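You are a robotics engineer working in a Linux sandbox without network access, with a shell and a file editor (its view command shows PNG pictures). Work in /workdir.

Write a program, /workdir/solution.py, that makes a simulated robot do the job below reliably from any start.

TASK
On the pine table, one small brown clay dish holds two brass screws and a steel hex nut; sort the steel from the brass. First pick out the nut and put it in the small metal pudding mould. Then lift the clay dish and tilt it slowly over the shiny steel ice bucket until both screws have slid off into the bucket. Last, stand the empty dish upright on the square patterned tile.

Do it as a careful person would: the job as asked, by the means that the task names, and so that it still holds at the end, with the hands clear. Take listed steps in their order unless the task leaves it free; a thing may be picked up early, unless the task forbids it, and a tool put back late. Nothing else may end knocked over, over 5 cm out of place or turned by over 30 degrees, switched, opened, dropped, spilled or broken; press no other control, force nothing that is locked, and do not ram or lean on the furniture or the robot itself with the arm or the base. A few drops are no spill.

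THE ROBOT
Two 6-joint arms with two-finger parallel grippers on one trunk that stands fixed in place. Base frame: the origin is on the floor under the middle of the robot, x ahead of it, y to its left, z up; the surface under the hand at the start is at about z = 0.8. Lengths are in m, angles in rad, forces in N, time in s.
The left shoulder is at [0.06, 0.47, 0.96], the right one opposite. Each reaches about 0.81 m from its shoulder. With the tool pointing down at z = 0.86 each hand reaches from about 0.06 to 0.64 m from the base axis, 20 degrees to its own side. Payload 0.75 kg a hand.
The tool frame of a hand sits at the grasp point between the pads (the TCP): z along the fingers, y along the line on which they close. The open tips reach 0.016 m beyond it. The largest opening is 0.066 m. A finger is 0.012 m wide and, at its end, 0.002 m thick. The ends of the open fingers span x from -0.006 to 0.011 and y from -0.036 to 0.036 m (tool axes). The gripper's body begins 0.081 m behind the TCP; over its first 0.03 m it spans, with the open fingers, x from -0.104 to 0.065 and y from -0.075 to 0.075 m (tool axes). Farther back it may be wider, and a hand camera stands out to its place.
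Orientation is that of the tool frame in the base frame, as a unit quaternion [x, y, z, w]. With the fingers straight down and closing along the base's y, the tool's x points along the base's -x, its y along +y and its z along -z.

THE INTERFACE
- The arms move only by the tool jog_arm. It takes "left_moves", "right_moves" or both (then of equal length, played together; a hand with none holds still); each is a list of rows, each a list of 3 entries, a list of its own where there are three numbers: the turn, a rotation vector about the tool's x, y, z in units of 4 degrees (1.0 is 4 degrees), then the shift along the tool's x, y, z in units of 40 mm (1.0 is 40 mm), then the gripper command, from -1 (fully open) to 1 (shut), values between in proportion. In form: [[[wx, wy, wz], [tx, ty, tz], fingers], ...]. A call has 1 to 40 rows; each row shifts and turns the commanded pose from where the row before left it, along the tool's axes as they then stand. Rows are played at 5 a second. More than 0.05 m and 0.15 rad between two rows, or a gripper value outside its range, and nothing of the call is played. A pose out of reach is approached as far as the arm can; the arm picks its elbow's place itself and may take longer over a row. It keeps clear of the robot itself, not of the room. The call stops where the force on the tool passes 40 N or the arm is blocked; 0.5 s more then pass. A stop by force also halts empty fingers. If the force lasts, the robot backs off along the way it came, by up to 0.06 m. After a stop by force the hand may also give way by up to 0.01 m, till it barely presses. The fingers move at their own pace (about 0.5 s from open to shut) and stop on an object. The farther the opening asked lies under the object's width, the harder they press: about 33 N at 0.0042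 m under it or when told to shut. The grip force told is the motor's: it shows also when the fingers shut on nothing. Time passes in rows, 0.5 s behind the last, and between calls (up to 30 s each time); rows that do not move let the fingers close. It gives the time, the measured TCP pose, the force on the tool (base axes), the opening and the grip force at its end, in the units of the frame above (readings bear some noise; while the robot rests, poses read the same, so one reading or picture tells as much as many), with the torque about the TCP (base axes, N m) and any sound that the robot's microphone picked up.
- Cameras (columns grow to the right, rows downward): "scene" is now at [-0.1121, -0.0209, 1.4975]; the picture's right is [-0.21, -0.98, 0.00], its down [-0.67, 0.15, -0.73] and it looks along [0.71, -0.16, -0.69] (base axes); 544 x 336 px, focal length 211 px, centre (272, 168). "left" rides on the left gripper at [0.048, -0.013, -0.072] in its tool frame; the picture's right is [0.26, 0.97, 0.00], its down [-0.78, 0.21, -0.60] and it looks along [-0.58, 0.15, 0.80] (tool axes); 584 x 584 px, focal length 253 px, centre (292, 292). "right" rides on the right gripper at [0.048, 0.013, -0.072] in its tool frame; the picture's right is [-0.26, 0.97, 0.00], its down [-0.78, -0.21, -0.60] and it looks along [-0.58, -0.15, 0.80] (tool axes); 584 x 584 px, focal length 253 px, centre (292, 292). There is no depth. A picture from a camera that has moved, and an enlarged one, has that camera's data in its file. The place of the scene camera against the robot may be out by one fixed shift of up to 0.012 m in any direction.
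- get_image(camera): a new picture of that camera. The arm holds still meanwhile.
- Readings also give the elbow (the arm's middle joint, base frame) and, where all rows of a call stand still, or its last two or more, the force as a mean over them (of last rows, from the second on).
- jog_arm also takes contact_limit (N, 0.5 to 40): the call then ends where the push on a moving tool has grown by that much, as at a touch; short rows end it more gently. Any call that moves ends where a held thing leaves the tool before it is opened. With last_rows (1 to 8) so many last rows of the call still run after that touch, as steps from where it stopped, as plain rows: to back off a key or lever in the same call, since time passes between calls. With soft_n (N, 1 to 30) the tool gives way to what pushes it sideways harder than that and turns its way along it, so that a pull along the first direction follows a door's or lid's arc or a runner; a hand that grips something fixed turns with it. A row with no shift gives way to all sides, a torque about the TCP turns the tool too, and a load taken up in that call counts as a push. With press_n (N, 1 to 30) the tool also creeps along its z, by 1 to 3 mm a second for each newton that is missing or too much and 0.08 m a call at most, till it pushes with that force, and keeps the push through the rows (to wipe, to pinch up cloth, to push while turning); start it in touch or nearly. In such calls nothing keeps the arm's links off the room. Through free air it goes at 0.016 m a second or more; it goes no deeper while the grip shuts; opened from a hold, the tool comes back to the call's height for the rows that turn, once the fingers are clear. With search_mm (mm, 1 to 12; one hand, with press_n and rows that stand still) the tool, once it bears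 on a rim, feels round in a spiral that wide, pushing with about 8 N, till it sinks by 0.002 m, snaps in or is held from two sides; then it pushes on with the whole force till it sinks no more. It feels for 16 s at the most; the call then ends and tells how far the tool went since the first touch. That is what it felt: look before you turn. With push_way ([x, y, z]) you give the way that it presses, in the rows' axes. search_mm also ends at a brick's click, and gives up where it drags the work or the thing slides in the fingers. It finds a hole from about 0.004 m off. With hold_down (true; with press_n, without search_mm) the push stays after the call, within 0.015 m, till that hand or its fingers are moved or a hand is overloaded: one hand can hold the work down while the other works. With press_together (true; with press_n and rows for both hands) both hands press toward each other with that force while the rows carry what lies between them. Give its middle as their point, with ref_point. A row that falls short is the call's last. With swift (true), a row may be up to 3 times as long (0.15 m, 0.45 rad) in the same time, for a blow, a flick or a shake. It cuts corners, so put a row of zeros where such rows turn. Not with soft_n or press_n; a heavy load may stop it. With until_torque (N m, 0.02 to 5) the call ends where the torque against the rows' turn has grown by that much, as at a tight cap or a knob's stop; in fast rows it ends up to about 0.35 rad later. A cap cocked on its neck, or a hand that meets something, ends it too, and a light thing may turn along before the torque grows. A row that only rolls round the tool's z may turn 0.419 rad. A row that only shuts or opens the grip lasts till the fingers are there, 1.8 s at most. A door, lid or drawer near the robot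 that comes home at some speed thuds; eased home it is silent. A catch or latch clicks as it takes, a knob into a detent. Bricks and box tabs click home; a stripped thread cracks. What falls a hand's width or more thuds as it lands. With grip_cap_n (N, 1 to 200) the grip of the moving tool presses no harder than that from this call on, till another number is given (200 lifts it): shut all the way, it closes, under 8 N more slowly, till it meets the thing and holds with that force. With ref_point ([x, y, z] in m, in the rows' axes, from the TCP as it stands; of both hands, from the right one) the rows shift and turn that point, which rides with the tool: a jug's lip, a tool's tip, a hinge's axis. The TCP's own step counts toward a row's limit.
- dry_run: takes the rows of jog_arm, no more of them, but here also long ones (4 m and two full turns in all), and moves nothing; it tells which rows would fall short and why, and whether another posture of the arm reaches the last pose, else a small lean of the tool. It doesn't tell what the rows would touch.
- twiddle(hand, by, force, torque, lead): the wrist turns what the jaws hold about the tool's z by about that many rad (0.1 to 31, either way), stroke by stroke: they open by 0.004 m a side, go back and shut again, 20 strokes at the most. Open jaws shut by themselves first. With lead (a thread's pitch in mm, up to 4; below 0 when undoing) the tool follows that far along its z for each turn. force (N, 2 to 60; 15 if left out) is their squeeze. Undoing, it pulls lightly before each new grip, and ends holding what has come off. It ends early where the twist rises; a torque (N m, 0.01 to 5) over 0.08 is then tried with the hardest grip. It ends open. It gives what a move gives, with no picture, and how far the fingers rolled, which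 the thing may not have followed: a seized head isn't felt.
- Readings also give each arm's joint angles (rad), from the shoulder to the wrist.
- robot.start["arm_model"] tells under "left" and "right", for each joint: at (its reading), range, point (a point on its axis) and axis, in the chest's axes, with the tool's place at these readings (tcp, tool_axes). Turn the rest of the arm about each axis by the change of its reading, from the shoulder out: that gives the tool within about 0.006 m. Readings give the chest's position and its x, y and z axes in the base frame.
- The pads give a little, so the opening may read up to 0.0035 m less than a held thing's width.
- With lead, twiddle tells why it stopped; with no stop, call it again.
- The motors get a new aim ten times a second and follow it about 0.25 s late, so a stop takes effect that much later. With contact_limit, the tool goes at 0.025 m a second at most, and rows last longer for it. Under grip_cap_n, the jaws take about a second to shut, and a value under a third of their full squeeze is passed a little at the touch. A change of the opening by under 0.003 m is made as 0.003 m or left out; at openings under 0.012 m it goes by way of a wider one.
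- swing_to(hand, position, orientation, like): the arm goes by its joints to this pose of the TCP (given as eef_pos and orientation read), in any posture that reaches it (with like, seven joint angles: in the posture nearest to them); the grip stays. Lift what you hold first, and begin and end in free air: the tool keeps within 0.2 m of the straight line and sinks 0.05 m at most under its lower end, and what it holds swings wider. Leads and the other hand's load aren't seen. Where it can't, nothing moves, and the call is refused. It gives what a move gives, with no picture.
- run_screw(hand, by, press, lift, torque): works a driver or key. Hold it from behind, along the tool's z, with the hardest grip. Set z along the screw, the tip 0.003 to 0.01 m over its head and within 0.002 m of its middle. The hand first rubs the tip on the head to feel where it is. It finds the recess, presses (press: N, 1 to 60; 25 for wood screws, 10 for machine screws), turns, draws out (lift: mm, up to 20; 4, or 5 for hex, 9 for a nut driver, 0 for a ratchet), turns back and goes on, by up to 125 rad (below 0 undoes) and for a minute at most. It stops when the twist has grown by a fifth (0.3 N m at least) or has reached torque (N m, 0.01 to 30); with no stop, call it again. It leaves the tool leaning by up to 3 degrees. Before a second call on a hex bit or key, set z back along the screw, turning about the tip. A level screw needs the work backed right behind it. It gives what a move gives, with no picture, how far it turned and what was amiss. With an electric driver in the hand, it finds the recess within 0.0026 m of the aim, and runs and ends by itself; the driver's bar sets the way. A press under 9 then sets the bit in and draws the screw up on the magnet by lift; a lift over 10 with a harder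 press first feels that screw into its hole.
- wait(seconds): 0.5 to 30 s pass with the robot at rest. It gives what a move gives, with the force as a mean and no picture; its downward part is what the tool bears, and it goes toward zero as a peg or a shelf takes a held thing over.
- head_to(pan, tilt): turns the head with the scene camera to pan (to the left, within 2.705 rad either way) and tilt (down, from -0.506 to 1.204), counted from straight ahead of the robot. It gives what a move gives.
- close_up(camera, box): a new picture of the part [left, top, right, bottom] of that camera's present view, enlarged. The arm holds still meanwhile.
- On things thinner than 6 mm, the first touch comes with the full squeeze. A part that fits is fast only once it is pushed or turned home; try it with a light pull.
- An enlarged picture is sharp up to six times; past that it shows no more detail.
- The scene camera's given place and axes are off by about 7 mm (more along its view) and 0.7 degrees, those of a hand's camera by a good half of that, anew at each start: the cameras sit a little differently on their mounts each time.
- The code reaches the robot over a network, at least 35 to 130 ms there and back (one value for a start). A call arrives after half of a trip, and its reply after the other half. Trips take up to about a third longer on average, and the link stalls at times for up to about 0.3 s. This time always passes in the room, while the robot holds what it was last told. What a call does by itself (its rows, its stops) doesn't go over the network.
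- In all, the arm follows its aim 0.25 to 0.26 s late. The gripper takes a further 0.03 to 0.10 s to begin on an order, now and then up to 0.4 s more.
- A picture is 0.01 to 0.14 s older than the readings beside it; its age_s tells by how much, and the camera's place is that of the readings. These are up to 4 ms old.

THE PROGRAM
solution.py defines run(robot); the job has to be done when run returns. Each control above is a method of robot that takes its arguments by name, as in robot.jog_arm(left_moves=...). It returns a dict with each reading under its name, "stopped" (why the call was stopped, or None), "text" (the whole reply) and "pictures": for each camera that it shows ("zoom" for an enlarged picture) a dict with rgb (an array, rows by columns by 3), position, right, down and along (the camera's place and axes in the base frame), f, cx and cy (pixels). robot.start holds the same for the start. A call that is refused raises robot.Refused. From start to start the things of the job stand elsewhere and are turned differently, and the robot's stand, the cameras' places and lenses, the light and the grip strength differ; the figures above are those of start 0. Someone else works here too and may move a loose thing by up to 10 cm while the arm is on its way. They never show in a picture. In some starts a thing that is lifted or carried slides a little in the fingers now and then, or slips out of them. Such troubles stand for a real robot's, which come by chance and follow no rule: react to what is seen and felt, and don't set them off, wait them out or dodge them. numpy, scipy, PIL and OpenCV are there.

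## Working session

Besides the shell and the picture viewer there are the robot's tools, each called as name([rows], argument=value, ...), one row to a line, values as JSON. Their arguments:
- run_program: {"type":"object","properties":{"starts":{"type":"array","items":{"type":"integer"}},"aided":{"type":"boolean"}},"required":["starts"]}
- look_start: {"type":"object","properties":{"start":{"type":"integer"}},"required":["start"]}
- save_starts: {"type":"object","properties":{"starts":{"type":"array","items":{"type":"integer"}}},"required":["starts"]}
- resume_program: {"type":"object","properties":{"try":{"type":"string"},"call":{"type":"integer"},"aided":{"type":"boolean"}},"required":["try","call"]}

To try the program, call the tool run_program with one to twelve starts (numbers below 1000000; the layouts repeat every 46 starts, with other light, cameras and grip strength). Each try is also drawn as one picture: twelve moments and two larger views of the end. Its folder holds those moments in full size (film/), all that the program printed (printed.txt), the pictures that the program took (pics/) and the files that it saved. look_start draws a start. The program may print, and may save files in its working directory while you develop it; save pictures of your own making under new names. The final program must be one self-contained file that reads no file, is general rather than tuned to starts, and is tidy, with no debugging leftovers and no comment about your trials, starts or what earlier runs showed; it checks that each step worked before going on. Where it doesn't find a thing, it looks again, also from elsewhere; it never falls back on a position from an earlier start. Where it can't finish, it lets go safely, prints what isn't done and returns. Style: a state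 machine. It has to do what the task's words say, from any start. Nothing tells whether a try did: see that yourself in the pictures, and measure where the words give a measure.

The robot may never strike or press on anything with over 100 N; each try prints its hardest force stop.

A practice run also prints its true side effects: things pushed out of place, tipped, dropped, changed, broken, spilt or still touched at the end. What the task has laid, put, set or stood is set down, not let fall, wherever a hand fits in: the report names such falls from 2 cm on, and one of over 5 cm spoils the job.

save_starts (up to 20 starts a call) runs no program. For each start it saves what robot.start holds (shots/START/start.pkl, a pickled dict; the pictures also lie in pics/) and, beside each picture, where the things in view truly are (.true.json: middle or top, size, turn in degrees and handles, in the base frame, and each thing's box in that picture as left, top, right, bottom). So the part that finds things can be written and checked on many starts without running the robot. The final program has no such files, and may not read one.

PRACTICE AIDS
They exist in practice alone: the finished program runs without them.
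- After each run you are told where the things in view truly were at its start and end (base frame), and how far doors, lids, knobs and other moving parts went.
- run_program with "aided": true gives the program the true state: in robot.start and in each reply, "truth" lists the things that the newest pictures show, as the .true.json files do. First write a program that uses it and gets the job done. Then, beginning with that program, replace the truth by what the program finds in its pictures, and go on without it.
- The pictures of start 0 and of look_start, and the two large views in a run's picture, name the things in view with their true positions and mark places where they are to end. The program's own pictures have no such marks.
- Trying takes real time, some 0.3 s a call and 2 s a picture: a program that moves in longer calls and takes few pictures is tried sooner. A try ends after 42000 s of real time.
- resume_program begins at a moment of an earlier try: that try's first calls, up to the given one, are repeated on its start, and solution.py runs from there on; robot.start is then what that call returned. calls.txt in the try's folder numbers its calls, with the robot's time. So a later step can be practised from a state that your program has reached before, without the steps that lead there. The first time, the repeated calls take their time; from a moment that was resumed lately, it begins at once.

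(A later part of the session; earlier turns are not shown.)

```bash
cd /workdir && cat src/40_vision.py
```

```text
# ---------------------------------------------------------------- seeing

LEAST_SCORE = {"dish": 0.6, "mould": 0.65, "bucket": 0.6, "tile": 0.45}


def ramp(value, low, high):
    return np.clip((value - low) / (high - low), 0, 1).astype(np.float32)


class View:
    """A picture with its camera, its colour measures and a mask of what the robot does not hide."""

    def __init__(self, picture):
        self.eye, self.focal = np.array(picture["position"], float), picture["f"]
        self.middle = np.array([picture["cx"], picture["cy"]]) - 0.5
        left, _, right = np.linalg.svd(np.array([picture["right"], picture["down"], picture["along"]]))
        self.axes = left @ right
        colours = np.moveaxis(cv2.GaussianBlur(picture["rgb"].astype(np.float32), (0, 0), 0.7), -1, 0)
        self.hue = (colours[1] - colours[2]) / np.maximum(colours[0] - colours[2], 45)  # from red (0) to yellow (1)
        red, green, blue = np.log(colours + 6)
        redness, self.yellow = red - green, green - blue
        wood = (redness > 0.05) & (redness < 0.4) & (self.yellow > 0.22) & (self.yellow < 0.65) & (green > 4.4)
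        wood_red, wood_light = (np.median(redness[wood]), np.median(green[wood])) if wood.any() else (0.26, 5.1)
        self.light = green - np.float32(wood_light)
        self.clay = ramp(redness - wood_red, 0.04, 0.24)
        self.grey = 1 - ramp(np.hypot(redness - 0.03, self.yellow - 0.02), 0.12, 0.36)
        self.white = self.grey * ramp(self.light, -0.45, -0.05)
        self.blue = ramp(blue - red, 0.0, 0.25)
        self.seen = np.ones(green.shape, np.float32)
        self.tip, self.lean = None, np.eye(3)

    def straighten(self, lean):
        """Turns a hand camera about the hand's tip, so that what seemed to lean like this stands upright."""
        self.eye, self.axes, self.lean = self.tip + (self.eye - self.tip) @ lean, self.axes @ lean, self.lean @ lean

    def project(self, points):
        local = (points - self.eye) @ self.axes.T
        return np.clip(self.middle + self.focal * local[..., :2] / np.maximum(local[..., 2:], 0.004), -4000, 4000)

    def sample(self, image, pixels):
        """The image's values at these pixels, zero outside it."""
        flat = pixels.reshape(-1, 2).astype(np.float32)
        padded = np.pad(flat, ((0, -len(flat) % 1024), (0, 0))).reshape(-1, 1024, 2)
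        return cv2.remap(image, padded, None, cv2.INTER_LINEAR).ravel()[:len(flat)].reshape(pixels.shape[:-1])

    def at(self, image, points):
        return self.sample(image, self.project(points))

    def crossing(self, points, z):
        """Where the lines of sight to these points cross a height."""
        return self.eye + (points - self.eye) * (z - self.eye[2]) / (points[..., 2:] - self.eye[2])

    def covers(self, place, radius, height, points):
        """Which of the points are in line with an upright cylinder."""
        crossings = [self.crossing(points, place[2] + z) for z in np.linspace(0, height, 8)]
        return level(np.array(crossings) - place).min(0) < radius

    def mean(self, image, pixels):
        """The mean over the visible pixels of each row, and the share of them that is visible."""
        weight = self.sample(self.seen, pixels)
        return (self.sample(image, pixels) * weight).sum(-1) / (weight.sum(-1) + 1e-3), weight.mean(-1)

    def hide_balls(self, centres, radii):
        for pixel, radius in zip(self.project(centres), self.focal * radii / length(centres - self.eye)):
            cv2.circle(self.seen, tuple(pixel.astype(int).tolist()), int(1.1 * radius), 0, -1)

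    def hide(self, points):
        cv2.fillConvexPoly(self.seen, cv2.convexHull(self.project(points).astype(np.int32)), 0)


def outline(view, points):
    """Stations on the outline of a convex body: the two points that each lies between, its share, its normal."""
    pixels = view.project(points)
    first = cv2.convexHull(pixels.astype(np.float32), returnPoints=False).ravel()
    second = np.roll(first, -1)
    sides = pixels[second] - pixels[first]
    ends = np.r_[0, np.cumsum(np.minimum(length(sides), 300) + 1e-6)]
    along = np.linspace(0, ends[-1], int(np.clip(ends[-1] / 5, 24, 300)), endpoint=False)
    side = np.searchsorted(ends, along, "right") - 1
    normals = sides[side] @ [[0, -1], [1, 0]] / (length(sides[side])[:, None] + 1e-9)
    return first[side], second[side], ((along - ends[side]) / np.diff(ends)[side])[:, None], normals


def find_edges(view, image, pixels, normals, span):
    """Where the image falls most steeply along each normal, whether it does, and whether that place is in view."""
    steps = np.arange(-span - 3, span + 3.01, 0.5)
    probes = pixels[:, None] + steps[:, None] * normals[:, None]
    visible = cv2.erode((view.sample(view.seen, probes) > 0.99).astype(np.uint8), np.ones((1, 11), np.uint8)) > 0
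    fall = (-2 * gaussian_filter1d(view.sample(image, probes), 2.0, order=1) * visible)[:, 6:-6]
    steps = steps[6:-6]
    best = np.clip(np.argmax(fall * np.exp(-0.5 * (steps / span) ** 2), 1), 1, len(steps) - 2)
    before, peak, after = (fall[np.arange(len(best)), best + shift] for shift in (-1, 0, 1))
    found = (peak > 0.04) & (before > 0) & (after > 0) & (before + after < 2 * peak)
    offset = steps[best] + 0.25 * np.clip((before - after) / np.minimum(before - 2 * peak + after, -1e-9), -2, 2)
    return pixels + offset[:, None] * normals, found, visible[:, visible.shape[1] // 2]


def fit_outlines(view, bodies, images, start, spread, spans):
    """Moves a model till the outlines of bodies(state) lie on edges of the images.

    Returns the state and the share of the first body's visible outline that then lies on an edge.
    """
    state, spread = np.array(start, float), np.array(spread)
    for span in spans:
        matches, visible = [], []
        for points, image in zip(bodies(state), images):
            first, second, share, normals = outline(view, points)
            pixels = view.project(points[first] * (1 - share) + points[second] * share)
            edges, found, in_view = find_edges(view, image, pixels, normals, span)
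            matches.append((first[found], second[found], share[found], normals[found], edges[found]))
            visible.append(in_view.sum())

        def misses(trial):
            return np.concatenate([((view.project(points[i] * (1 - w) + points[j] * w) - edges) * normals).sum(1)
                                   for points, (i, j, w, normals, edges) in zip(bodies(trial), matches)])

        for _ in range(4):
            miss = misses(state)
            slopes = np.stack([(misses(state + 1e-3 * step) - miss) / 1e-3 for step in np.diag(spread)], 1)
            weights = 0.25 / (1 + (miss / max(1.0, span / 3)) ** 2) ** 2
            state -= spread * np.linalg.solve(slopes.T @ (slopes * weights[:, None]) + np.eye(len(state)),
                                              slopes.T @ (weights * miss) + (state - start) / spread)
    tolerance = max(2.0, 0.001 * view.focal / length(bodies(state)[0] - view.eye).mean())
    return state, (np.abs(misses(state)[:len(matches[0][0])]) < tolerance).sum() / max(visible[0], 16)


def likeness(view, body, image, places):
    """How well the body's silhouette, at each place, is filled and not exceeded by the image."""
    pixels = view.project(places[:, None] + body)
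    directions = ring(1.0, 0.0, 16)[:, :2]
    border = np.take_along_axis(pixels, np.argmax(pixels @ directions.T, 1)[..., None], 1)
    centre = border.mean(1, keepdims=True)
    inside, inside_seen = view.mean(image, np.hstack([centre + (border - centre) * k for k in (0.3, 0.65, 0.88)]))
    outside, outside_seen = view.mean(image, np.hstack([centre + (border - centre) * k for k in (1.12, 1.25)]))
    return (inside - outside) * ramp(np.minimum(inside_seen, outside_seen), 0.1, 0.35)


def places_round(centre, radius, step, heights=(0.0,)):
    offsets = np.stack(combinations(*[np.arange(-radius, radius + step / 2, step)] * 2, heights), -1)
    return centre + offsets[length(offsets[:, :2]) <= radius]


def silhouette(kind, count=48):
    """Points whose hull is what shows of a thing in its telling colour."""
    rings = {"dish": [(0.0512, 0.0), (0.0602, 0.0285), (0.0575, 0.033)], "mould": [(0.0375, 0.049)],
             "bucket": [(0.0625, 0.118)], "tile": [(0.046, 0.008)]}[kind]
    return np.vstack([ring(radius, z, count) for radius, z in rings])


def telling_image(view, kind):
    return {"dish": view.clay, "tile": np.maximum(view.white, view.blue)}.get(kind, view.grey)


def score(view, kind, places):
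    """How much the picture looks as if a thing of this kind stood at each place (at best about 1)."""
    def around(image, radii):
        spots = np.vstack([ring(radius, SHAPES[kind].height, 12) for radius in radii])
        return view.mean(image, view.project(places[:, None] + spots))[0]

    value = likeness(view, silhouette(kind, 16), telling_image(view, kind), places)
    if kind == "tile":
        value *= ramp(around(view.blue, [0.011, 0.015]), 0.0, 0.3) * ramp(around(view.white, [0.028, 0.034]), 0.2, 0.6)
    if kind == "mould":
        value *= 1 - ramp(around(view.blue, [0.011, 0.015]) - around(view.blue, [0.028, 0.034]), 0.25, 0.6)
    if kind == "bucket":
        value *= ramp(around(ramp(view.light, -0.4, -0.9), [0.015, 0.03, 0.04]), 0.0, 0.3)
    return value


def locate(view, kind, places):
    """Where among these places a thing of this kind stands, or None."""
    scores = score(view, kind, places)
    if scores.max() < LEAST_SCORE[kind]:
        return None
    view.note = scores.max(), 0
    place = places[np.argmax(scores)]
    place = places[(scores > 0.9 * scores.max()) & (level(places - place) < 0.02)].mean(0)
    if kind in ("tile", "bucket"):
        return place
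    body = silhouette(kind)
    state, share = fit_outlines(view, lambda s: [s + body], [telling_image(view, kind)], place, [0.01] * 3, (6, 4, 3))
    view.note = scores.max(), share
    middle = body[:, 2].mean() * UP
    return view.crossing(state + middle, place[2] + middle[2]) - middle if share > 0.5 else None


def align(view, kind, expected, radius):
    """Fits the dish or the mould in a hand's view and straightens the view by it.  Returns its place, or None."""
    bodies, images = [silhouette(kind)], [telling_image(view, kind)]
    if kind == "dish":
        bodies, images = bodies + [ring(0.046, DISH_FLOOR)], images + [-view.yellow]
    places = places_round(expected, radius, radius / 10, (-0.008, 0, 0.008))
    fits = [fit_outlines(view, lambda s: [s[:3] + body @ turn(s[3:]).T for body in bodies], images, np.r_[start, 0, 0, 0],
                         [0.02, 0.02, 0.01, 0.05, 0.05, 1e-5], (24, 16, 10, 6, 4, 3))
            for start in (expected, places[np.argmax(score(view, kind, places))])]
    state, share = max(fits, key=lambda fit: fit[1])
    view.note = [fit[1] for fit in fits]
    if share < 0.5:
        return None
    view.straighten(turn(state[3:]))
    return view.tip + (state[:3] - view.tip) @ turn(state[3:])


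def finger_body(gap, sign, backs, pad=0.0):
    """Corners of a stretch of one finger, from the tip in tool axes."""
    back, front, outer = combinations(backs, [0, 1], [0, 1])
    x = np.where(front, 0.006 + 0.2 * back + pad, -0.004 - 0.34 * back - pad)
    y = gap / 2 + np.where(outer, 0.0015 + 0.44 * back + pad, 0.093 * back - pad)
    return np.stack([x, sign * y, pad - back], -1)


def camera_error(view, pose, gap):
    """By how much, in tool axes, the fingers show shifted in their own camera; None if they can't be made out."""
    tip, axes = pose
    dark = 1 - np.exp(view.light / 2)
    shifts = places_round(np.zeros(3), 0.014, 0.001)
    ends = [finger_body(gap, sign, [0, 0.02]) @ axes.T for sign in (-1, 1)]
    shift = shifts[np.argmax(sum(likeness(view, end, dark, tip + shifts @ axes.T) for end in ends))]
    view.seen[:] = 0
    for end in ends:
        centre = view.project(tip + axes @ shift + end[:4].mean(0))
        cv2.circle(view.seen, tuple(centre.astype(int).tolist()), int(0.28 * view.focal), 1, -1)
    fingers = [finger_body(gap, sign, [0, 0.04]) for sign in (-1, 1)]
    shift, share = fit_outlines(view, lambda s: [tip + (finger + s) @ axes.T for finger in fingers], [dark] * 2,
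                                shift, [0.005] * 3, (10, 6, 4, 3))
    view.note = share
    return shift if share > 0.6 else None


def level_grid(centre, radius, step=0.001):
    offsets = np.arange(-radius, radius + step / 2, step)
    return centre + np.stack([*np.meshgrid(offsets, offsets, indexing="ij"), np.zeros((len(offsets),) * 2)], -1)


def shrunk(mask, cells):
    return cv2.erode(mask.astype(np.uint8), np.ones((cells, cells), np.uint8)) > 0


def resemblance(view, earlier, kind, place):
    """How well what the dark arms and the dish leave in sight of a thing matches an earlier view (1 if nothing does)."""
    height, radius = SHAPES[kind].height, level(silhouette(kind)).max()
    cells = level_grid(place + height / 2 * UP, radius + height * 0.7)
    free, details = view.covers(place, radius, height, cells), []
    for each in (view, earlier):
        hiding = np.maximum(each.grey * (each.light < -0.3), each.clay * (kind != "dish"))
        free &= shrunk(shrunk(each.at(hiding, cells) > 0.5, 6) == 0, 20)
        light = each.at(each.light, cells)
        details.append(cv2.GaussianBlur(light, (0, 0), 1.5) - cv2.GaussianBlur(light, (0, 0), 4))
    view.note = free.sum(), details, free
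    return np.corrcoef(details[0][free], details[1][free])[0, 1] if free.sum() > 500 else 1.0


def hexagon(angle):
    return NUT_WIDTH / np.sqrt(3) * heading(angle + degrees(30, 330, 60))


def find_nut(view, ground, radius):
    """The nut lying flat near this point of the ground: the point under it and a bearing to grip it in, or None."""
    step = 0.0007
    places = level_grid(ground + NUT_HEIGHT * UP, radius + 0.014, step)
    flat = view.at(view.white * view.seen, places)
    x, y = np.meshgrid(*[np.arange(-20, 21) * step] * 2, indexing="ij")
    angles, scores = degrees(0, 55, 5), []
    for angle in angles:
        across = np.abs(np.stack([x, y, 0 * x], -1) @ heading(angle + degrees(0, 120, 60)).T).max(-1)
        face, rim, hole = (across < 0.008) & (across > 0.005), (across > 0.0092) & (across < 0.012), across < 0.003
        pattern = face / face.sum() - rim / rim.sum() - 0.5 * hole / hole.sum()
        scores.append(cv2.filter2D(flat, -1, pattern.astype(np.float32), borderType=cv2.BORDER_CONSTANT))
    best = np.unravel_index(np.argmax(scores), np.shape(scores))
    view.note = np.max(scores),
    if np.max(scores) < 0.3:
        return None
    state, share = fit_outlines(view, lambda s: [s[:3] + hexagon(s[3])], [view.white],
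                                np.r_[places[best[1:]], angles[best[0]]], [0.003, 0.003, 1e-5, 0.2], (4, 3))
    view.note = np.max(scores), share
    return state[:3] - NUT_HEIGHT * UP, state[3] + np.pi / 6


def floor_in_sight(view, kind, place):
    """A millimetre grid just over a vessel's floor, and which of its cells the camera sees through the mouth."""
    shape = SHAPES[kind]
    cells = level_grid(place + (shape.floor + 0.003) * UP, shape.hollow[1])
    through = level(view.crossing(cells, place[2] + shape.height) - place) < shape.hollow[1] - 0.001
    return cells, through & (level(cells - place) < shape.hollow[0] + 0.003) & (view.at(view.seen, cells) > 0.99)


def find_brass(view, dish):
    """Points, a millimetre apart, that brass covers in the dish."""
    cells, in_sight = floor_in_sight(view, "dish", dish)
    hue = view.at(view.hue, cells)
    clay = np.percentile(view.at(view.hue, dish + np.vstack([ring(0.047, 0.012), ring(0.05, 0.022)])), 88)
    view.note = clay, np.percentile(hue[in_sight], 98) if in_sight.any() else 0
    brass = in_sight & (hue > clay + 0.09) & (view.at(view.yellow, cells) > 0.45)
    labels = cv2.connectedComponents(cv2.dilate(brass.astype(np.uint8), np.ones((2, 2), np.uint8)))[1] * brass
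    return cells[brass & (np.bincount(labels.ravel())[labels] >= 20)]


def floor_contrast(view, mould):
    """How much darker the darkest spot on the mould's floor is than the rest; a nut's hole and shadow make it high."""
    cells, in_sight = floor_in_sight(view, "mould", mould)
    light = view.at(view.light, cells[shrunk(in_sight, 7)])
    return np.percentile(light, 70) - np.percentile(light, 2) if len(light) > 100 else 0.0


def stands_on_tile(view, things):
    """Whether the dish stands where the tile was last seen, with no more than the tile's corners showing."""
    cells = level_grid(things["dish"], 0.11)
    showing = (view.at(np.maximum(view.grey, view.blue), cells) > 0.5) & (level(cells - things["dish"]) > 0.08)
    for kind, place in without(things, "tile").items():
        showing &= ~view.covers(place, SHAPES[kind].reach + 0.004, SHAPES[kind].height, cells)
    view.note = showing.sum()
    return length(things["dish"] - things["tile"]) < 0.022 and showing.sum() < 100


def table_front(view, beyond):
    """How near the table's top reaches, going towards the robot from this distance."""
    x, y = np.meshgrid(np.arange(beyond, 0.1, -0.004), np.arange(-0.3, 0.3, 0.01), indexing="ij")
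    light = view.at(view.light, np.stack([x, y, np.full_like(x, TABLE_Z)], -1))
    dark = np.median(light, 1) < np.median(light[:5]) - 0.2
    return x[np.argmax(np.convolve(np.r_[dark, [True] * 3], np.ones(3), "valid") == 3) - 1, 0]


def bareness(view, spots, radius, things):
    """The share of plain table round each spot; where the dish stood in this view counts as table."""
    offsets = np.vstack([ring(radius * k, 0.0, 16) for k in (0.3, 0.65, 1.0)])
    covered = view.sample(np.maximum.reduce([view.grey, view.clay, view.blue]), view.project(spots[:, None] + offsets))
    return 1 - (covered * (length(spots[:, None] + offsets - things["dish"]) > 0.095)).mean(1)


def hand_view(picture, pose, gap, error, lean):
    view = View(picture)
    view.tip, view.eye = pose[0], view.eye - pose[1] @ error
    for sign in (-1, 1):
        view.hide(pose[0] + finger_body(gap, sign, [0, 0.065], 0.0012) @ pose[1].T)
        view.hide(pose[0] + finger_body(gap, sign, [0.055, 0.08], 0.002) @ pose[1].T)
    view.straighten(lean)
    return view
```

```bash
cd /workdir && cat src/50_plan.py
```

```text
# ---------------------------------------------------------------- planning

JOINT_LOW = np.array([-2.6, -1.7, 0.1, -2.8, 0.3, -2.7])
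JOINT_HIGH = np.array([2.6, 1.17, 3.0, 2.8, 2.1, 2.7])
LONGEST_STRETCH = 0.592
NUT_GAP, RIM_GAP = 0.027, 0.026
WALL_LEAN = np.radians(14)
YAWS = degrees(0, 350, 10)
TILTS = degrees(0, 120, 15)
RELAY_COST = 4.0


@dataclass
class Choice:
    """A way to do one step; an infinite cost says that there is none."""
    cost: float
    arm: Arm = None
    pose: tuple = None
    details: tuple = None


def cheapest(choices):
    return min(choices, key=lambda choice: choice.cost, default=Choice(np.inf))


def without(things, *kinds):
    return {kind: place for kind, place in things.items() if kind not in kinds}


def excess(value, free, scale):
    return (np.maximum(value - free, 0) / scale) ** 2


def finger_points(gap, backs):
    """The outer corners of both fingers at these distances behind the tip, in tool axes."""
    back, front, sign = combinations(backs, [0, 1], [-1, 1])
    x = np.where(front, 0.006 + 0.2 * back, -0.004 - 0.34 * back)
    return np.stack([x, sign * (gap / 2 + 0.0015 + 0.43 * back), -back], -1)


def body_balls(arm, q, gap, hold=None):
    """Centres and radii of balls that stand for hand, forearm and a held dish."""
    fingers = finger_points(gap, [0.0, 0.006, 0.013, 0.022, 0.033, 0.047, 0.065])
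    balls = [[*point, 0.0] for point in fingers]
    balls += [[x, y, -0.11, 0.018] for x in (-0.02, 0.012) for y in (-0.06, -0.02, 0.02, 0.06)]
    balls += [[0.05, 0, -0.102, 0.025], [-0.06, 0, -0.125, 0.03], [-0.09, 0, -0.125, 0.03], [0, 0, -0.16, 0.04]]
    if hold is not None:
        shell = np.vstack([ring(0.012, 0.0, 3), ring(0.03, 0.0, 8), ring(0.051, 0.0, 12), ring(0.06, 0.03, 16)])
        balls += [[*point, 0.0] for point in (shell - hold[0]) @ hold[1]]
    balls = np.array(balls)
    tip, axes = arm.pose_at(q)
    wrist = tip - apply(axes, WRIST_TO_TIP)
    forearm = wrist[..., None, :] + np.linspace(0, 1, 6)[:, None] * (elbow_of(arm.side, q) - wrist)[..., None, :]
    centres = np.concatenate([tip[..., None, :] + balls[:, :3] @ inverse(axes), forearm], -2)
    return centres, np.r_[balls[:, 3], np.full(6, 0.04)]


def clearance(balls, things):
    """The least room between the balls and the things, which are round and may be hollow."""
    centres, radii = balls
    least = np.full(centres.shape[:-2], 1.0)
    for kind, place in things.items():
        shape, offset = SHAPES[kind], centres - place
        r, z = length(offset[..., :2]), offset[..., 2]
        room = np.hypot(np.maximum(r - shape.reach, 0), np.maximum(z - shape.height, 0))
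        room += np.minimum(np.maximum(r - shape.reach, z - shape.height), 0)
        if shape.hollow:
            room = np.maximum(room, np.interp(z, [0, shape.height], shape.hollow) - r)
        least = np.minimum(least, (room - radii).min(-1))
    return least


def posture_cost(q, stretch):
    cost = excess(stretch, 0.53, 0.035) + excess(stretch, 0.575, 0.007)
    cost += excess(-q[..., 4], -0.65, 0.3) + excess(q[..., 4], 1.9, 0.3) + excess(np.abs(q[..., 5]), 1.2, 1.5)
    folded = (np.abs(q[..., 5]) > 2.0) & (q[..., 4] > 1.3)
    barred = (stretch > LONGEST_STRETCH) | (q < JOINT_LOW).any(-1) | (q > JOINT_HIGH).any(-1) | folded
    return np.where(barred, np.inf, cost)


def pose_cost(arm, pose, gap, things, margin=0.008):
    """How awkward these poses are for the arm, and how near they bring it to the things and the table."""
    q, stretch = arm.joints(pose)
    cost = posture_cost(q, stretch)
    able = np.isfinite(cost)
    centres, radii = body_balls(arm, q[able], gap)
    headroom = (centres[..., radii > 0, 2] - radii[radii > 0]).min(-1) - TABLE_Z
    room = np.minimum(clearance((centres, radii), things), headroom)
    cost[able] += np.where(room < margin, np.inf, excess(-room, -0.03, 0.015))
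    return cost


def litter_room(pose, points, litter):
    """The least level distance from these tool points to small loose things."""
    if not len(litter):
        return np.full(pose[0].shape[:-1], 1.0)
    placed = pose[0][..., None, :] + points @ inverse(pose[1])
    return cKDTree(litter[:, :2]).query(placed[..., :2])[0].min(-1)


def pitched(yaw, pitch):
    """Tool axes with the fingers down and closing across the yaw, the wrist leaning back by the pitch."""
    return about(2, yaw) @ about(1, np.pi - pitch)


def park_pose(arm, yaw=0.0):
    return np.array([0.3, SHOULDER[arm.side][1], 1.15]), pitched(yaw, 0.0)


def best_pose(arm, cost, pose, *details):
    best = np.unravel_index(np.argmin(cost), cost.shape)
    return Choice(cost[best], arm, (pose[0][best], pose[1][best]), tuple(detail[best] for detail in details))


def pinch(arm, part, things, like=None, shunned=()):
    """A grip on a small part, with the finger ends on the ground beside it."""
    yaw, pitch, ahead, aside = combinations(degrees(0, 354, 6), degrees(-20, 45, 5), [0, 0.002, 0.004, 0.006], [-0.002, 0, 0.002])
    skew = (yaw + np.pi / 6) % (np.pi / 3) - np.pi / 6
    yaw = yaw + part.face + np.pi / 2
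    axes = pitched(yaw, pitch)
    tip = part.place + ahead[:, None] * heading(yaw) + aside[:, None] * axes[..., 1]
    tip = tip + 0.005 * np.abs(np.sin(pitch))[:, None] * UP
    cost = pose_cost(arm, (tip, axes), NUT_GAP, without(things, part.inside)) + (pitch / 0.5) ** 2 + (skew / 0.4) ** 2
    cost += 100 * np.abs(aside) + ((ahead - 0.009 * np.sin(pitch)) / 0.003) ** 2
    if part.inside:
        room = clearance(body_balls(arm, arm.joints((tip, axes))[0], NUT_GAP), {part.inside: things[part.inside]})
        cost += np.where(room < 0.001, np.inf, excess(-room, -0.008, 0.004))
    sweep = np.vstack([finger_points(gap, [0.0, 0.004]) for gap in (NUT_GAP - 0.007, NUT_GAP)])
    cost += excess(-litter_room((tip, axes), np.vstack([sweep, sweep * [0, 1, 1]]), part.litter), -0.005, 0.002)
    if like is not None:
        cost += length(turn_of(axes @ like.T)) ** 2
    for failed in shunned:
        cost += 3 * np.exp(-(length(turn_of(axes @ failed.T)) / 0.3) ** 2)
    return best_pose(arm, cost, (tip, axes))


def drop_in(arm, things):
    """A pose in the mould from which the nut comes down gently."""
    yaw, pitch, height, shift = combinations(YAWS, degrees(0, 30, 5), [0.008, 0.012, 0.016], [0, 0.005, 0.01, 0.015])
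    pose = things["mould"] + height[:, None] * UP + shift[:, None] * heading(yaw), pitched(yaw, pitch)
    cost = pose_cost(arm, pose, 0.022, without(things, "mould")) + (pitch / 0.5) ** 2 + (height / 0.012) ** 2
    room = clearance(body_balls(arm, arm.joints(pose)[0], 0.022), {"mould": things["mould"]})
    cost += np.where(room < 0.003, np.inf, excess(-room, -0.007, 0.003))
    return best_pose(arm, cost, pose)


def rim_holds(arm):
    """Tool poses in the dish's frame that pinch its wall, and how much each is disliked."""
    pitch, flip = combinations(degrees(-30, 30, 7.5), [1, -1])
    wall = about(1, WALL_LEAN)
    axes = wall @ about(0, pitch) @ pitched(flip * np.pi / 2, 0.0)
    tip = np.array([0.0537, 0.0, 0.023]) + axes[..., 2] * (0.013 / np.cos(pitch))[:, None]
    in_view = (axes[:, 0, 1] < 0) == (arm.side == "left")
    return (tip, axes), (pitch / 0.35) ** 2 + np.where(in_view, 0.0, 1.0)


def holding(hold, place, frame):
    """The tool pose that has a dish, held in this way, at this place and in these axes."""
    return place + apply(frame, hold[0]), frame @ hold[1]


def facing(tip, axes):
    """A hold on the dish, turned about the dish's axis so that the grip lies on its x axis."""
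    back = about(2, -bearing(tip))
    return back @ tip, back @ axes


def stand_costs(arm, holds, place, things, litter=()):
    """Costs and poses, by hold and yaw, for a hand that holds a thing standing at this place."""
    pose = holding((holds[0][..., None, :], holds[1][..., None, :, :]), place, about(2, YAWS))
    tips = np.vstack([finger_points(RIM_GAP, [0.0, 0.006]), [[0, 0, 0]]])
    return pose_cost(arm, pose, RIM_GAP, things) + excess(-litter_room(pose, tips, litter), -0.006, 0.004), pose


def rim_grip(arm, things, litter, onward, like=None):
    """A grip on the dish's wall; onward tells for each hold what the rest of the way would cost."""
    holds, dislike = rim_holds(arm)
    cost, pose = stand_costs(arm, holds, things["dish"], without(things, "dish"), litter)
    cost = cost + (dislike + onward)[:, None]
    if like is not None:
        cost += length(turn_of((pose[1] @ like.T).reshape(-1, 3, 3))).reshape(cost.shape) ** 2
    return best_pose(arm, cost, pose)


def onward_costs(arm, goal, things):
    """For each hold on the rim, the cost of pouring into the bucket or of standing the dish on the tile."""
    holds = rim_holds(arm)[0]
    if goal == "bucket":
        return np.array([pour(arm, hold, things).cost for hold in zip(*holds)])
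    return stand_costs(arm, holds, on_tile(things), without(things, "dish", "tile"))[0].min(1)


def on_tile(things):
    return things["tile"] + SHAPES["tile"].height * UP


def relay_spots(things, radius, front, arms, origin):
    """Places on the table for a hand-over, the most promising first."""
    x, y = combinations(np.arange(front + radius, 0.66, 0.015), np.arange(-0.3, 0.31, 0.015))
    spots = np.stack([x, y, np.full_like(x, TABLE_Z)], -1)
    room = np.min([length((spots - at)[:, :2]) - SHAPES[kind].reach - radius for kind, at in things.items()], 0)
    cost = excess(-room, -0.06, 0.025) + length(spots - origin)
    for arm in arms:
        cost += excess(length((spots - SHOULDER[arm.side])[:, :2]), 0.58, 0.04)
    order = np.argsort(cost)
    return spots[order[room[order] > 0.015]]


def pour_poses(arm, hold, bucket, lip, way, slack, tilt):
    """Tool poses that tip the dish towards the bearing `way` over the spot of its rim at the angle `lip`."""
    lip, way, slack, tilt = np.broadcast_arrays(lip, way, slack, tilt)
    frame = about(2, way) @ about(1, tilt) @ about(2, -lip)
    edge = bucket + (SHAPES["bucket"].height + 0.02) * UP - 0.012 * heading(way)
    edge = edge + np.maximum(0.033 * np.cos(tilt) - 0.006 * np.sin(tilt), 0)[..., None] * UP
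    edge = edge + 0.008 * np.maximum(np.cos(tilt), 0)[..., None] * UP
    early = np.clip(1 - tilt / np.radians(65), 0, 1)
    edge = edge + (slack * early)[..., None] * heading(bearing(SHOULDER[arm.side] - bucket))
    return holding(hold, edge - apply(frame, 0.057 * heading(lip) + 0.033 * UP), frame)


def pour(arm, hold, things):
    lip, way, slack = combinations(degrees(110, 250, 17.5), degrees(0, 345, 15), [0.0, 0.035, 0.07])
    pose = pour_poses(arm, hold, things["bucket"], lip[:, None], way[:, None], slack[:, None], TILTS)
    q, stretch = arm.joints(pose)
    able = np.isfinite(posture_cost(q, stretch)).all(1) & (np.abs(np.diff(q, axis=1)).max((1, 2)) < 0.7)
    cost = np.full(len(lip), np.inf)
    cost[able] = pose_cost(arm, (pose[0][able], pose[1][able]), 0.005, without(things, "dish"), 0.012).max(1)
    cost += ((lip - np.pi) / 1.5) ** 2 + (slack / 0.1) ** 2
    return best_pose(arm, cost, (pose[0][:, 0], pose[1][:, 0]), lip, way, slack)


def raised(arm, q, height):
    """The posture with the wrist brought up to this height, drawn in where the arm is too short."""
    tip, axes = forward(arm.side, q)
    wrist = tip - apply(axes, WRIST_TO_TIP) - SHOULDER[arm.side]
    longest = max(length(wrist), 0.56)
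    wrist[2] += max(height - tip[2], 0)
    wrist[:2] *= min(1, np.sqrt(max(longest ** 2 - wrist[2] ** 2, 0.01)) / length(wrist[:2]))
    return joints_for(arm.side, SHOULDER[arm.side] + wrist + apply(axes, WRIST_TO_TIP), axes)[0]


def leg(arm, start, end, step, hold):
    """Postures from one to another; a held dish is kept as level as it is at the two ends."""
    tips, axes = forward(arm.side, np.array([start, end]))
    count = int(1.2 * max(length(tips[1] - tips[0]) / step, np.abs(end - start).max() / (4 * step))) + 1
    share = np.arange(1, count + 1)[:, None] / count
    share = (share + (1 - np.cos(np.pi * share)) / 2) / 2
    q = start + (end - start) * share
    if hold is None:
        return q
    normals = axes @ hold[1][2]
    tip, axes = forward(arm.side, q)
    wanted = normals[0] + (normals[1] - normals[0]) * share
    righted = swing(axes @ hold[1][2], wanted / length(wanted)[:, None]) @ axes
    return joints_for(arm.side, tip + apply(righted - axes, WRIST_TO_TIP), righted)[0]


def route(arm, goal, things):
    """Postures that lead to the goal pose: straight if that is clear, else over the top."""
    start, end, gap = arm.q, arm.joints(goal)[0], arm.gap
    hold = arm.dish_hold
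    step = 0.035 if hold is None else 0.02
    least = clearance(body_balls(arm, np.array([start, end]), gap, hold), things).min() - 0.002
    heights = forward(arm.side, np.array([start, end]))[0][:, 2]
    ways = []
    for height in [0.0, *np.arange(heights.min() + 0.02, 1.12, 0.02)]:
        stops = [start, raised(arm, start, height), raised(arm, end, height), end]
        legs = [leg(arm, a, b, step, hold) for a, b in zip(stops, stops[1:]) if np.abs(b - a).max() > 0.001]
        path = np.vstack([start, *legs])
        centres, radii = body_balls(arm, path, gap, hold)
        lowest = (centres[..., 2] - radii).min(-1)
        smooth = np.abs(np.diff(path, axis=0)).max(initial=0) < 0.4 and np.abs(path[:, 5]).max() < 2.95
        if smooth and lowest.min() > min(lowest[0], lowest[-1], TABLE_Z + 0.04) - 0.003:
            ways.append((clearance((centres, radii), things).min(), path))
            if ways[-1][0] > min(least, 0.025):
                return path
    room, path = max(ways, key=lambda way: round(way[0] / 0.003), default=(-1.0, None))
    if room < min(least, 0.004):
        raise Setback(f"there is no clear way for the {arm.side} arm")
    return path


def stand_off(arm, target, axes, things):
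    """A pose well clear of everything, from which the hand's camera sees the target."""
    back = target - 0.11 * axes[:, 2]
    for height in max(back[2], TABLE_Z + 0.14) + np.arange(0, 0.11, 0.02):
        pose = at_height(back, height), axes
        if clearance(body_balls(arm, arm.joints(pose)[0], NUT_GAP), things) > 0.03:
            break
    return within_reach(arm, pose)


def within_reach(arm, pose):
    """The pose, drawn in towards the shoulder if it would stretch the arm too far."""
    wrist = (pose[0] - arm.lean @ pose[1] @ WRIST_TO_TIP - SHOULDER[arm.side]) * [1, 1, 0]
    return pose[0] - wrist / length(wrist) * 1.15 * max(arm.joints(pose)[1] - 0.57, 0), pose[1]
```

```bash
cd /workdir && cat src/60_job.py
```

```text
# ---------------------------------------------------------------- the job

HEAD = {"pan": 0.0, "tilt": 0.85}
SHALLOW_HOLD = 0.025  # finger ends higher than this on the dish's wall call for a new grip
MOST_SETBACKS, MOST_STEPS = 8, 50


class Job:
    """The state machine.  Every state is a method that returns the next state, or None at the end."""

    def __init__(self, robot):
        self.link = Link(robot)
        self.arms = [Arm(self.link, side) for side in SIDES]
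        self.arm = self.arms[0]  # the arm at work
        self.plan = None  # the grip that it is to take
        self.direct = False  # whether it can finish the step, or has to hand the thing over
        self.onward = {}  # for each arm, what the rest of the step costs with each hold on the dish
        self.things = {}  # places as the scene camera sees them
        self.portraits = {}  # scene views of each thing at its place
        self.overview = self.wide = None
        self.nut, self.litter = None, np.zeros((0, 3))
        self.failed_grips = []
        self.nut_sorted = self.poured = self.dish_stood = False
        self.setbacks = []

    def run(self):
        state = self.survey
        for _ in range(MOST_STEPS):
            try:
                state = state()
            except Setback as setback:
                self.setbacks.append(str(setback))
                state = self.recover if len(self.setbacks) < MOST_SETBACKS else None
            if state is None:
                break
        if not (self.nut_sorted and self.poured and self.dish_stood):
            self.give_up()

    # ------------------------------------------------------------ looking

    def offset(self, arm):
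        known = [each.offset for each in (arm, *self.arms) if each.offset is not None]
        return known[0] if known else np.zeros(3)

    def world(self, arm):
        """The things that stand on the table, in this arm's reckoning."""
        return {kind: place + self.offset(arm) for kind, place in self.things.items() if kind != arm.load}

    def scene_view(self, points=None):
        """The scene camera's picture with the arms masked out, enlarged to frame the given points."""
        if points is None:
            view = self.overview = View(self.link.call("get_image", camera="scene")["pictures"]["scene"])
        else:
            size, pixels = np.array(self.overview.seen.shape[::-1]), self.overview.project(points)
            box = size * np.clip((np.ptp(pixels, axis=0) / size).max(), 1 / 6, 1)
            corner = np.clip((pixels.min(0) + pixels.max(0) - box) / 2, 0, size - box)
            box = np.r_[corner, corner + box].round().astype(int).tolist()
            view = View(self.link.call("close_up", camera="scene", box=box)["pictures"]["zoom"])
        for arm in self.arms:
            centres, radii = body_balls(arm, arm.q, arm.gap, arm.dish_hold)
            view.hide_balls(centres - self.offset(arm), radii + (0.03 if arm.offset is None else 0.015))
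        return view

    def hand_view(self, arm):
        picture = self.link.call("get_image", camera=arm.side)["pictures"][arm.side]
        return hand_view(picture, arm.read_pose, arm.gap, arm.camera_error, arm.lean)

    def calibrate(self, arm):
        """Finds the fingers in their own camera, against one piece of table or another."""
        for yaw in (0.0, 0.6, -0.6):
            self.travel(arm, park_pose(arm, yaw))
            picture = self.link.call("get_image", camera=arm.side)["pictures"][arm.side]
            arm.camera_error = camera_error(View(picture), arm.read_pose, arm.gap)
            if arm.camera_error is not None:
                return
        raise Setback(f"the {arm.side} camera does not show the fingers")

    def look_for(self, kind, centre, radius):
        """An enlarged scene view, and where it shows a thing within this radius (or None)."""
        frame = [centre + ring(radius + SHAPES[kind].reach, z, 8) for z in (0, SHAPES[kind].height)]
        view = self.scene_view(np.vstack(frame))
        return view, locate(view, kind, places_round(centre, radius, 0.004))

    def confirm(self, *kinds):
        """Makes sure that these things are still where they were."""
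        for kind in kinds:
            known = self.things[kind]
            view, place = self.look_for(kind, known, 0.125)
            if place is None:
                moved = max(resemblance(view, earlier, kind, known) for earlier in self.portraits[kind]) < 0.4
                self.portraits[kind][1:] = [view]
            else:
                moved = length(place - known) > 0.015
            if moved:
                raise Setback(f"the {kind} is not where it was")

    def sight(self, arm, kind, radius):
        """Finds a thing with the hand's camera and learns the arm's errors from it.  Returns the straightened view."""
        view = self.hand_view(arm)
        place = align(view, kind, self.world(arm)[kind], radius)
        if place is None:
            raise Setback(f"the {arm.side} camera does not find the {kind}")
        if length(place - self.world(arm)[kind]) > (0.05 if arm.offset is None else 0.025):
            self.things[kind] = at_height(place - self.offset(arm), TABLE_Z)
        arm.lean, arm.offset = view.lean, place - self.things[kind]
        return view

    def search(self, kind, places):
        """Takes a closer look at the likeliest places in the wide view, one after the other."""
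        scores = score(self.wide, kind, places)
        for _ in range(3):
            likeliest = places[np.argmax(scores)]
            view, place = self.look_for(kind, likeliest, 0.04)
            if place is not None:
                stayed = kind in self.things and length(place - self.things[kind]) < 0.004
                self.portraits[kind] = [view] + (self.portraits[kind][1:] if stayed else [])
                return place
            scores[length(places - likeliest) < 0.06] = -1
        return None

    def find_things(self):
        x, y = combinations(np.arange(0.27, 0.76, 0.006), np.arange(-0.58, 0.58, 0.006))
        places = np.stack([x, y, np.full_like(x, TABLE_Z)], -1)
        if self.overview is None:
            self.link.call("head_to", **HEAD)
            self.scene_view()
        self.wide = self.scene_view(np.vstack([places, places + 0.1 * UP]))
        found = {kind: self.search(kind, places) for kind in without(SHAPES, self.arm.load)}
        self.things.update({kind: place for kind, place in found.items() if place is not None})
        missing = [kind for kind, place in found.items() if place is None]
        if "tile" in missing and "tile" in self.things and length(self.things["dish"] - self.things["tile"]) < 0.12:
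            missing.remove("tile")
        if missing:
            raise Setback("not found: " + ", ".join(missing))

    # ------------------------------------------------------------ moving

    def travel(self, arm, pose, within=None):
        arm.follow(route(arm, pose, self.world(arm)))
        if within:
            arm.settle(pose, within)

    def step_aside(self, arm):
        """Takes an arm out of the scene camera's way; with a load it stays low and over the table."""
        if arm.load:
            self.travel(arm, arm.pose_at(np.r_[np.sign(SHOULDER[arm.side][1]) * 0.3, raised(arm, arm.q, 0.97)[1:]]))
        elif length(arm.pose[0] - park_pose(arm)[0]) > 0.05:
            self.travel(arm, park_pose(arm))

    def approach(self, target, axes):
        """Goes to where the hand's camera sees the target, and looks whether anything has moved meanwhile."""
        arm = self.arm
        self.travel(arm, stand_off(arm, target, axes, self.world(arm)))
        self.confirm(*self.world(arm))

    def set_down(self, pose):
        """Lowers what the hand holds till the ground bears it, lets go and draws the hand clear."""
        arm = self.arm
        arm.glide(lifted(pose, 0.012), 0.005)
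        arm.settle(lifted(pose, 0.012), 0.003)
        for depth in np.arange(-0.007, 0.024, 0.005):
            height = arm.pose[0][2]
            arm.follow(arm.joints(lifted(pose, -depth))[0][None], learn=False)
            if depth > -0.005 and height - arm.pose[0][2] < 0.002:
                break
        arm.ease()
        self.release(0.02 if arm.load == "dish" else NUT_GAP)

    def release(self, gap):
        arm = self.arm
        arm.load = arm.hold = None
        arm.set_gap(gap)
        tip, axes = arm.pose
        arm.glide(within_reach(arm, (tip + 0.03 * UP - 0.025 * axes[:, 2], axes)), 0.006)

    def hand_over(self, radius, taking_cost):
        """Sets what the hand holds down where it can be taken up again at the least cost."""
        arm = self.arm
        front = table_front(self.wide, min(place[0] for place in self.things.values())) + 0.025
        spots = relay_spots(without(self.things, arm.load), radius, front, self.arms, arm.pose[0])[:60]
        spots = spots[bareness(self.wide, spots, radius + 0.01, self.things) > 0.75]
        choices = []
        for spot in spots[:30:3]:
            choice = best_pose(arm, *stand_costs(arm, arm.hold, spot + self.offset(arm), self.world(arm)))
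            choices.append(replace(choice, cost=choice.cost + taking_cost(spot), details=spot))
        choice = cheapest(choices)
        if not np.isfinite(choice.cost):
            raise Setback(f"there is no place to hand the {arm.load} over")
        self.travel(arm, within_reach(arm, lifted(choice.pose, 0.03)))
        self.confirm(*self.world(arm))
        self.set_down(choice.pose)
        return choice.details

    # ------------------------------------------------------------ states

    def survey(self):
        """With both arms out of the way, finds everything and decides what is left to do."""
        for arm in self.arms:
            if arm.camera_error is None:
                self.calibrate(arm)
            self.step_aside(arm)
        self.find_things()
        if self.arm.load == "nut":
            return self.put_nut_in_mould
        if self.arm.load == "dish":
            return self.stand_dish if self.poured else self.pour_screws
        dish = self.things["dish"]
        view = self.scene_view(dish + ring(0.11, 0.015))
        self.litter = find_brass(view, dish) - dish
        nut = find_nut(view, dish + DISH_FLOOR * UP, 0.04)
        if nut:
            self.nut_sorted, self.nut = False, Part(*nut, "dish", dish + self.litter)
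        elif not self.nut_sorted:
            self.nut = self.find_stray_nut()
        if not self.nut_sorted:
            return self.choose_nut_grip
        if len(self.litter):
            self.poured = False
        self.dish_stood = self.poured and stands_on_tile(view, self.things)
        return None if self.dish_stood else self.choose_dish_grip

    def find_stray_nut(self):
        for centre in [self.nut.place] if self.nut else []:
            centre = at_height(centre, TABLE_Z)
            nut = find_nut(self.scene_view(centre + ring(0.08, 0.0)), centre, 0.06)
            if nut:
                return Part(*nut)
        raise Setback("the nut is not to be found")

    def nut_for(self, arm):
        offset = self.offset(arm)
        return replace(self.nut, place=self.nut.place + offset, litter=np.reshape(self.nut.litter, (-1, 3)) + offset)

    def choose_nut_grip(self):
        grips = [pinch(arm, self.nut_for(arm), self.world(arm)) for arm in self.arms]
        drops = [drop_in(arm, self.world(arm)).cost for arm in self.arms]
        direct = cheapest(replace(grip, cost=grip.cost + drop) for grip, drop in zip(grips, drops))
        self.direct = direct.cost <= cheapest(grips).cost + min(drops) + RELAY_COST + 1
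        self.plan = direct if self.direct else cheapest(grips)
        if not np.isfinite(self.plan.cost + min(drops)):
            raise Setback("the nut or the mould is out of reach")
        self.arm = self.plan.arm
        return self.pick_nut

    def see_nut(self, axes):
        """From a stand-off in this posture, finds the nut in the working arm's reckoning."""
        arm = self.arm
        self.approach(self.nut_for(arm).place, axes)
        if self.nut.inside:
            view = self.sight(arm, "dish", 0.11)
            dish = self.world(arm)["dish"]
            nut, litter = find_nut(view, dish + DISH_FLOOR * UP, 0.04), find_brass(view, dish)
        else:
            nut, litter = find_nut(self.hand_view(arm), self.nut_for(arm).place, 0.05), ()
        if not nut:
            raise Setback("the hand's camera does not find the nut")
        return Part(*nut, self.nut.inside, litter)

    def pick_nut(self):
        arm, plan = self.arm, self.plan
        arm.set_gap(NUT_GAP)
        for _ in range(2):
            nut = self.see_nut(plan.pose[1])
            plan = pinch(arm, nut, self.world(arm), arm.pose[1], self.failed_grips)
            if not np.isfinite(plan.cost):
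                raise Setback("there is no grip on the nut")
            if length(turn_of(plan.pose[1] @ arm.pose[1].T)) < 0.45:
                break
        pose = plan.pose
        self.travel(arm, lifted(pose, 0.035))
        for _ in range(3):
            arm.glide(lifted(pose, 0.018))
            arm.settle(lifted(pose, 0.018), 0.002)
            if nut.inside:
                view = self.sight(arm, "dish", 0.012)
                seen = find_nut(view, at_height(nut.place, self.world(arm)["dish"][2] + DISH_FLOOR), 0.012)
            else:
                seen = find_nut(self.hand_view(arm), nut.place, 0.012)
            if not seen:
                raise Setback("the nut is no longer under the hand")
            shift, nut.place = seen[0] - nut.place, seen[0]
            pose = pose[0] + shift, pose[1]
            if length(shift) < 0.005:
                break
        arm.glide(lifted(pose, 0.011), 0.004)
        arm.settle(lifted(pose, 0.011), 0.001)
        arm.glide(lifted(pose, -0.003), 0.003, learn=False)
        arm.set_gap(0)
        if not 0.0125 < arm.gap < HELD_GAPS["nut"][1]:
            self.failed_grips.append(pose[1])
            self.release(NUT_GAP)
            raise Setback("the fingers did not close on the nut alone")
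        arm.load, arm.hold = "nut", (arm.pose[0] - nut.place, arm.pose[1])
        arm.glide(within_reach(arm, lifted(arm.pose, 0.05)), 0.006)
        return self.put_nut_in_mould if self.direct else self.pass_nut

    def pass_nut(self):
        taker = min(self.arms, key=lambda arm: drop_in(arm, self.world(arm)).cost)
        offset, things = self.offset(taker), self.world(taker)
        self.nut = Part(self.hand_over(0.02, lambda spot: pinch(taker, Part(spot + offset, 0.0), things).cost), 0.0)
        return self.survey

    def put_nut_in_mould(self):
        arm = self.arm
        plan = drop_in(arm, self.world(arm))
        if np.isfinite(plan.cost):
            self.approach(self.world(arm)["mould"] + 0.015 * UP, plan.pose[1])
            self.sight(arm, "mould", 0.11)
            plan = drop_in(arm, self.world(arm))
        if not np.isfinite(plan.cost):
            return self.pass_nut
        target, axes = plan.pose[0] - self.world(arm)["mould"], plan.pose[1]
        for _ in range(3):
            above = self.world(arm)["mould"] + at_height(target, 0.064), axes
            self.travel(arm, above, 0.002)
            self.sight(arm, "mould", 0.03)
            if length(self.world(arm)["mould"] + at_height(target, 0.064) - above[0]) < 0.008:
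                break
        pose = self.world(arm)["mould"] + target, axes
        arm.glide(lifted(pose, 0.03), 0.006)
        arm.settle(lifted(pose, 0.03), 0.002)
        arm.glide(pose, 0.005, learn=False)
        if arm.pose[0][2] > pose[0][2] + 0.01:
            raise Setback("the hand does not get into the mould")
        arm.load = arm.hold = None
        arm.set_gap(arm.gap + 0.007)
        arm.glide(within_reach(arm, lifted(pose, 0.075)), 0.006)
        view = self.sight(arm, "mould", 0.03)
        self.nut_sorted = floor_contrast(view, self.world(arm)["mould"]) > 0.3
        return self.survey

    def choose_dish_grip(self):
        goal = "tile" if self.poured else "bucket"
        self.onward = {arm: onward_costs(arm, goal, self.world(arm)) for arm in self.arms}
        direct = cheapest(self.dish_grip(arm, self.litter, True) for arm in self.arms)
        relayed = cheapest(self.dish_grip(arm, self.litter, False) for arm in self.arms)
        rest = min((rim_holds(arm)[1] + costs).min() for arm, costs in self.onward.items())
        self.direct = direct.cost <= relayed.cost + rest + RELAY_COST
        self.plan = direct if self.direct else relayed
        if not np.isfinite(self.plan.cost + rest):
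            raise Setback(f"the dish or the {goal} is out of reach")
        self.arm = self.plan.arm
        return self.pick_dish

    def dish_grip(self, arm, litter, direct, like=None):
        things = self.world(arm)
        return rim_grip(arm, things, things["dish"] + litter, self.onward[arm] if direct else 0.0, like)

    def pick_dish(self):
        arm, plan = self.arm, self.plan
        arm.set_gap(RIM_GAP)
        self.approach(0.6 * self.world(arm)["dish"] + 0.4 * plan.pose[0], plan.pose[1])
        view = self.sight(arm, "dish", 0.11)
        dish = self.world(arm)["dish"]
        plan = self.dish_grip(arm, np.vstack([self.litter, find_brass(view, dish) - dish]), self.direct, arm.pose[1])
        if not np.isfinite(plan.cost):
            raise Setback("there is no grip on the dish")
        target, axes = plan.pose[0] - dish, plan.pose[1]
        wall = UP + np.tan(WALL_LEAN) * heading(bearing(target))
        for _ in range(3):
            above = self.world(arm)["dish"] + target + 0.042 * wall, axes
            self.travel(arm, above, 0.003)
            self.sight(arm, "dish", 0.03)
            if length(self.world(arm)["dish"] + target + 0.042 * wall - above[0]) < 0.008:
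                break
        pose = self.world(arm)["dish"] + target, axes
        arm.glide((pose[0] + 0.014 * wall, axes), 0.006)
        arm.settle((pose[0] + 0.014 * wall, axes), 0.002)
        self.sight(arm, "dish", 0.012)
        pose = self.world(arm)["dish"] + target, axes
        arm.glide(pose, 0.004, learn=False)
        if arm.pose[0][2] > pose[0][2] + 0.002:
            arm.settle(pose, 0.002)
        if arm.pose[0][2] > pose[0][2] + 0.006:
            raise Setback("the fingers do not get down beside the dish's wall")
        arm.set_gap(0)
        if not HELD_GAPS["dish"][0] < arm.gap < HELD_GAPS["dish"][1]:
            self.release(RIM_GAP)
            raise Setback("the fingers did not close on the dish's wall alone")
        arm.load, arm.hold = "dish", facing(arm.pose[0] - self.world(arm)["dish"], arm.pose[1])
        arm.glide(within_reach(arm, lifted(arm.pose, 0.035)), 0.005)
        if not self.direct:
            return self.pass_dish
        return self.stand_dish if self.poured else self.pour_screws

    def check_hold(self):
        """Measures how the dish now sits in the fingers.  Returns the brass seen in it, or None if it is not made out."""
        arm = self.arm
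        view = self.hand_view(arm)
        view.straighten(swing(UP, arm.pose[1] @ arm.hold[1][2]))
        axes = view.lean.T @ arm.read_pose[1]
        expected = view.tip - axes @ arm.hold[1].T @ arm.hold[0]
        place = align(view, "dish", expected, 0.012)
        if place is None:
            return None
        arm.hold = facing(view.tip - place, view.lean.T @ arm.read_pose[1])
        return find_brass(view, place)

    def pass_dish(self):
        goal = "tile" if self.poured else "bucket"
        self.check_hold()
        onward = {arm: onward_costs(arm, goal, without(self.world(arm), "dish")) for arm in self.arms}
        taker = min(self.arms, key=lambda arm: (rim_holds(arm)[1] + onward[arm]).min())
        self.things["dish"] = self.hand_over(0.06, lambda spot: rim_grip(
            taker, {**self.world(taker), "dish": spot + self.offset(taker)}, (), onward[taker]).cost)
        return self.survey

    def pour_screws(self):
        arm = self.arm
        self.check_hold()
        plan = pour(arm, arm.hold, self.world(arm))
        if not np.isfinite(plan.cost) or arm.hold[0][2] > SHALLOW_HOLD:
            return self.pass_dish
        self.travel(arm, plan.pose, 0.005)

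        def tip(first, last, step):
            poses = pour_poses(arm, arm.hold, self.world(arm)["bucket"], *plan.details, degrees(first, last, step))
            arm.follow(arm.joints(poses)[0])

        self.confirm("bucket")
        tip(0, 55, 2.5)
        try:
            self.confirm("bucket")
        except Setback:
            tip(55, 0, -5)
            raise
        tip(55, 120, 2.5)
        arm.play([], rests=8)
        tip(120, 0, -5)
        brass = self.check_hold()
        if brass is not None and len(brass):
            raise Setback("there is still brass in the dish")
        self.poured, self.litter = True, np.zeros((0, 3))
        return self.stand_dish

    def stand_dish(self):
        arm = self.arm
        self.check_hold()
        things = self.world(arm)
        plan = best_pose(arm, *stand_costs(arm, arm.hold, on_tile(things), without(things, "tile")))
        others = [onward_costs(each, "tile", self.world(each)).min() for each in self.arms]
        if plan.cost >= min(others) + RELAY_COST + 1:
            return self.pass_dish
        self.travel(arm, within_reach(arm, lifted(plan.pose, 0.045)))
        self.confirm(*things)
        self.set_down(plan.pose)
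        return self.survey

    def recover(self):
        """After a setback: lets go of what is not held soundly, draws the hand clear and looks again."""
        arm = self.arm
        if arm.load and arm.gap < HELD_GAPS[arm.load][0]:
            self.release(0.02)
        arm.glide(arm.pose_at(raised(arm, arm.q, 0.965)), 0.015)
        return self.survey

    def give_up(self):
        print("Not done:", self.nut_sorted, self.poured, self.dish_stood, self.setbacks)


def run(robot):
    Job(robot).run()
```

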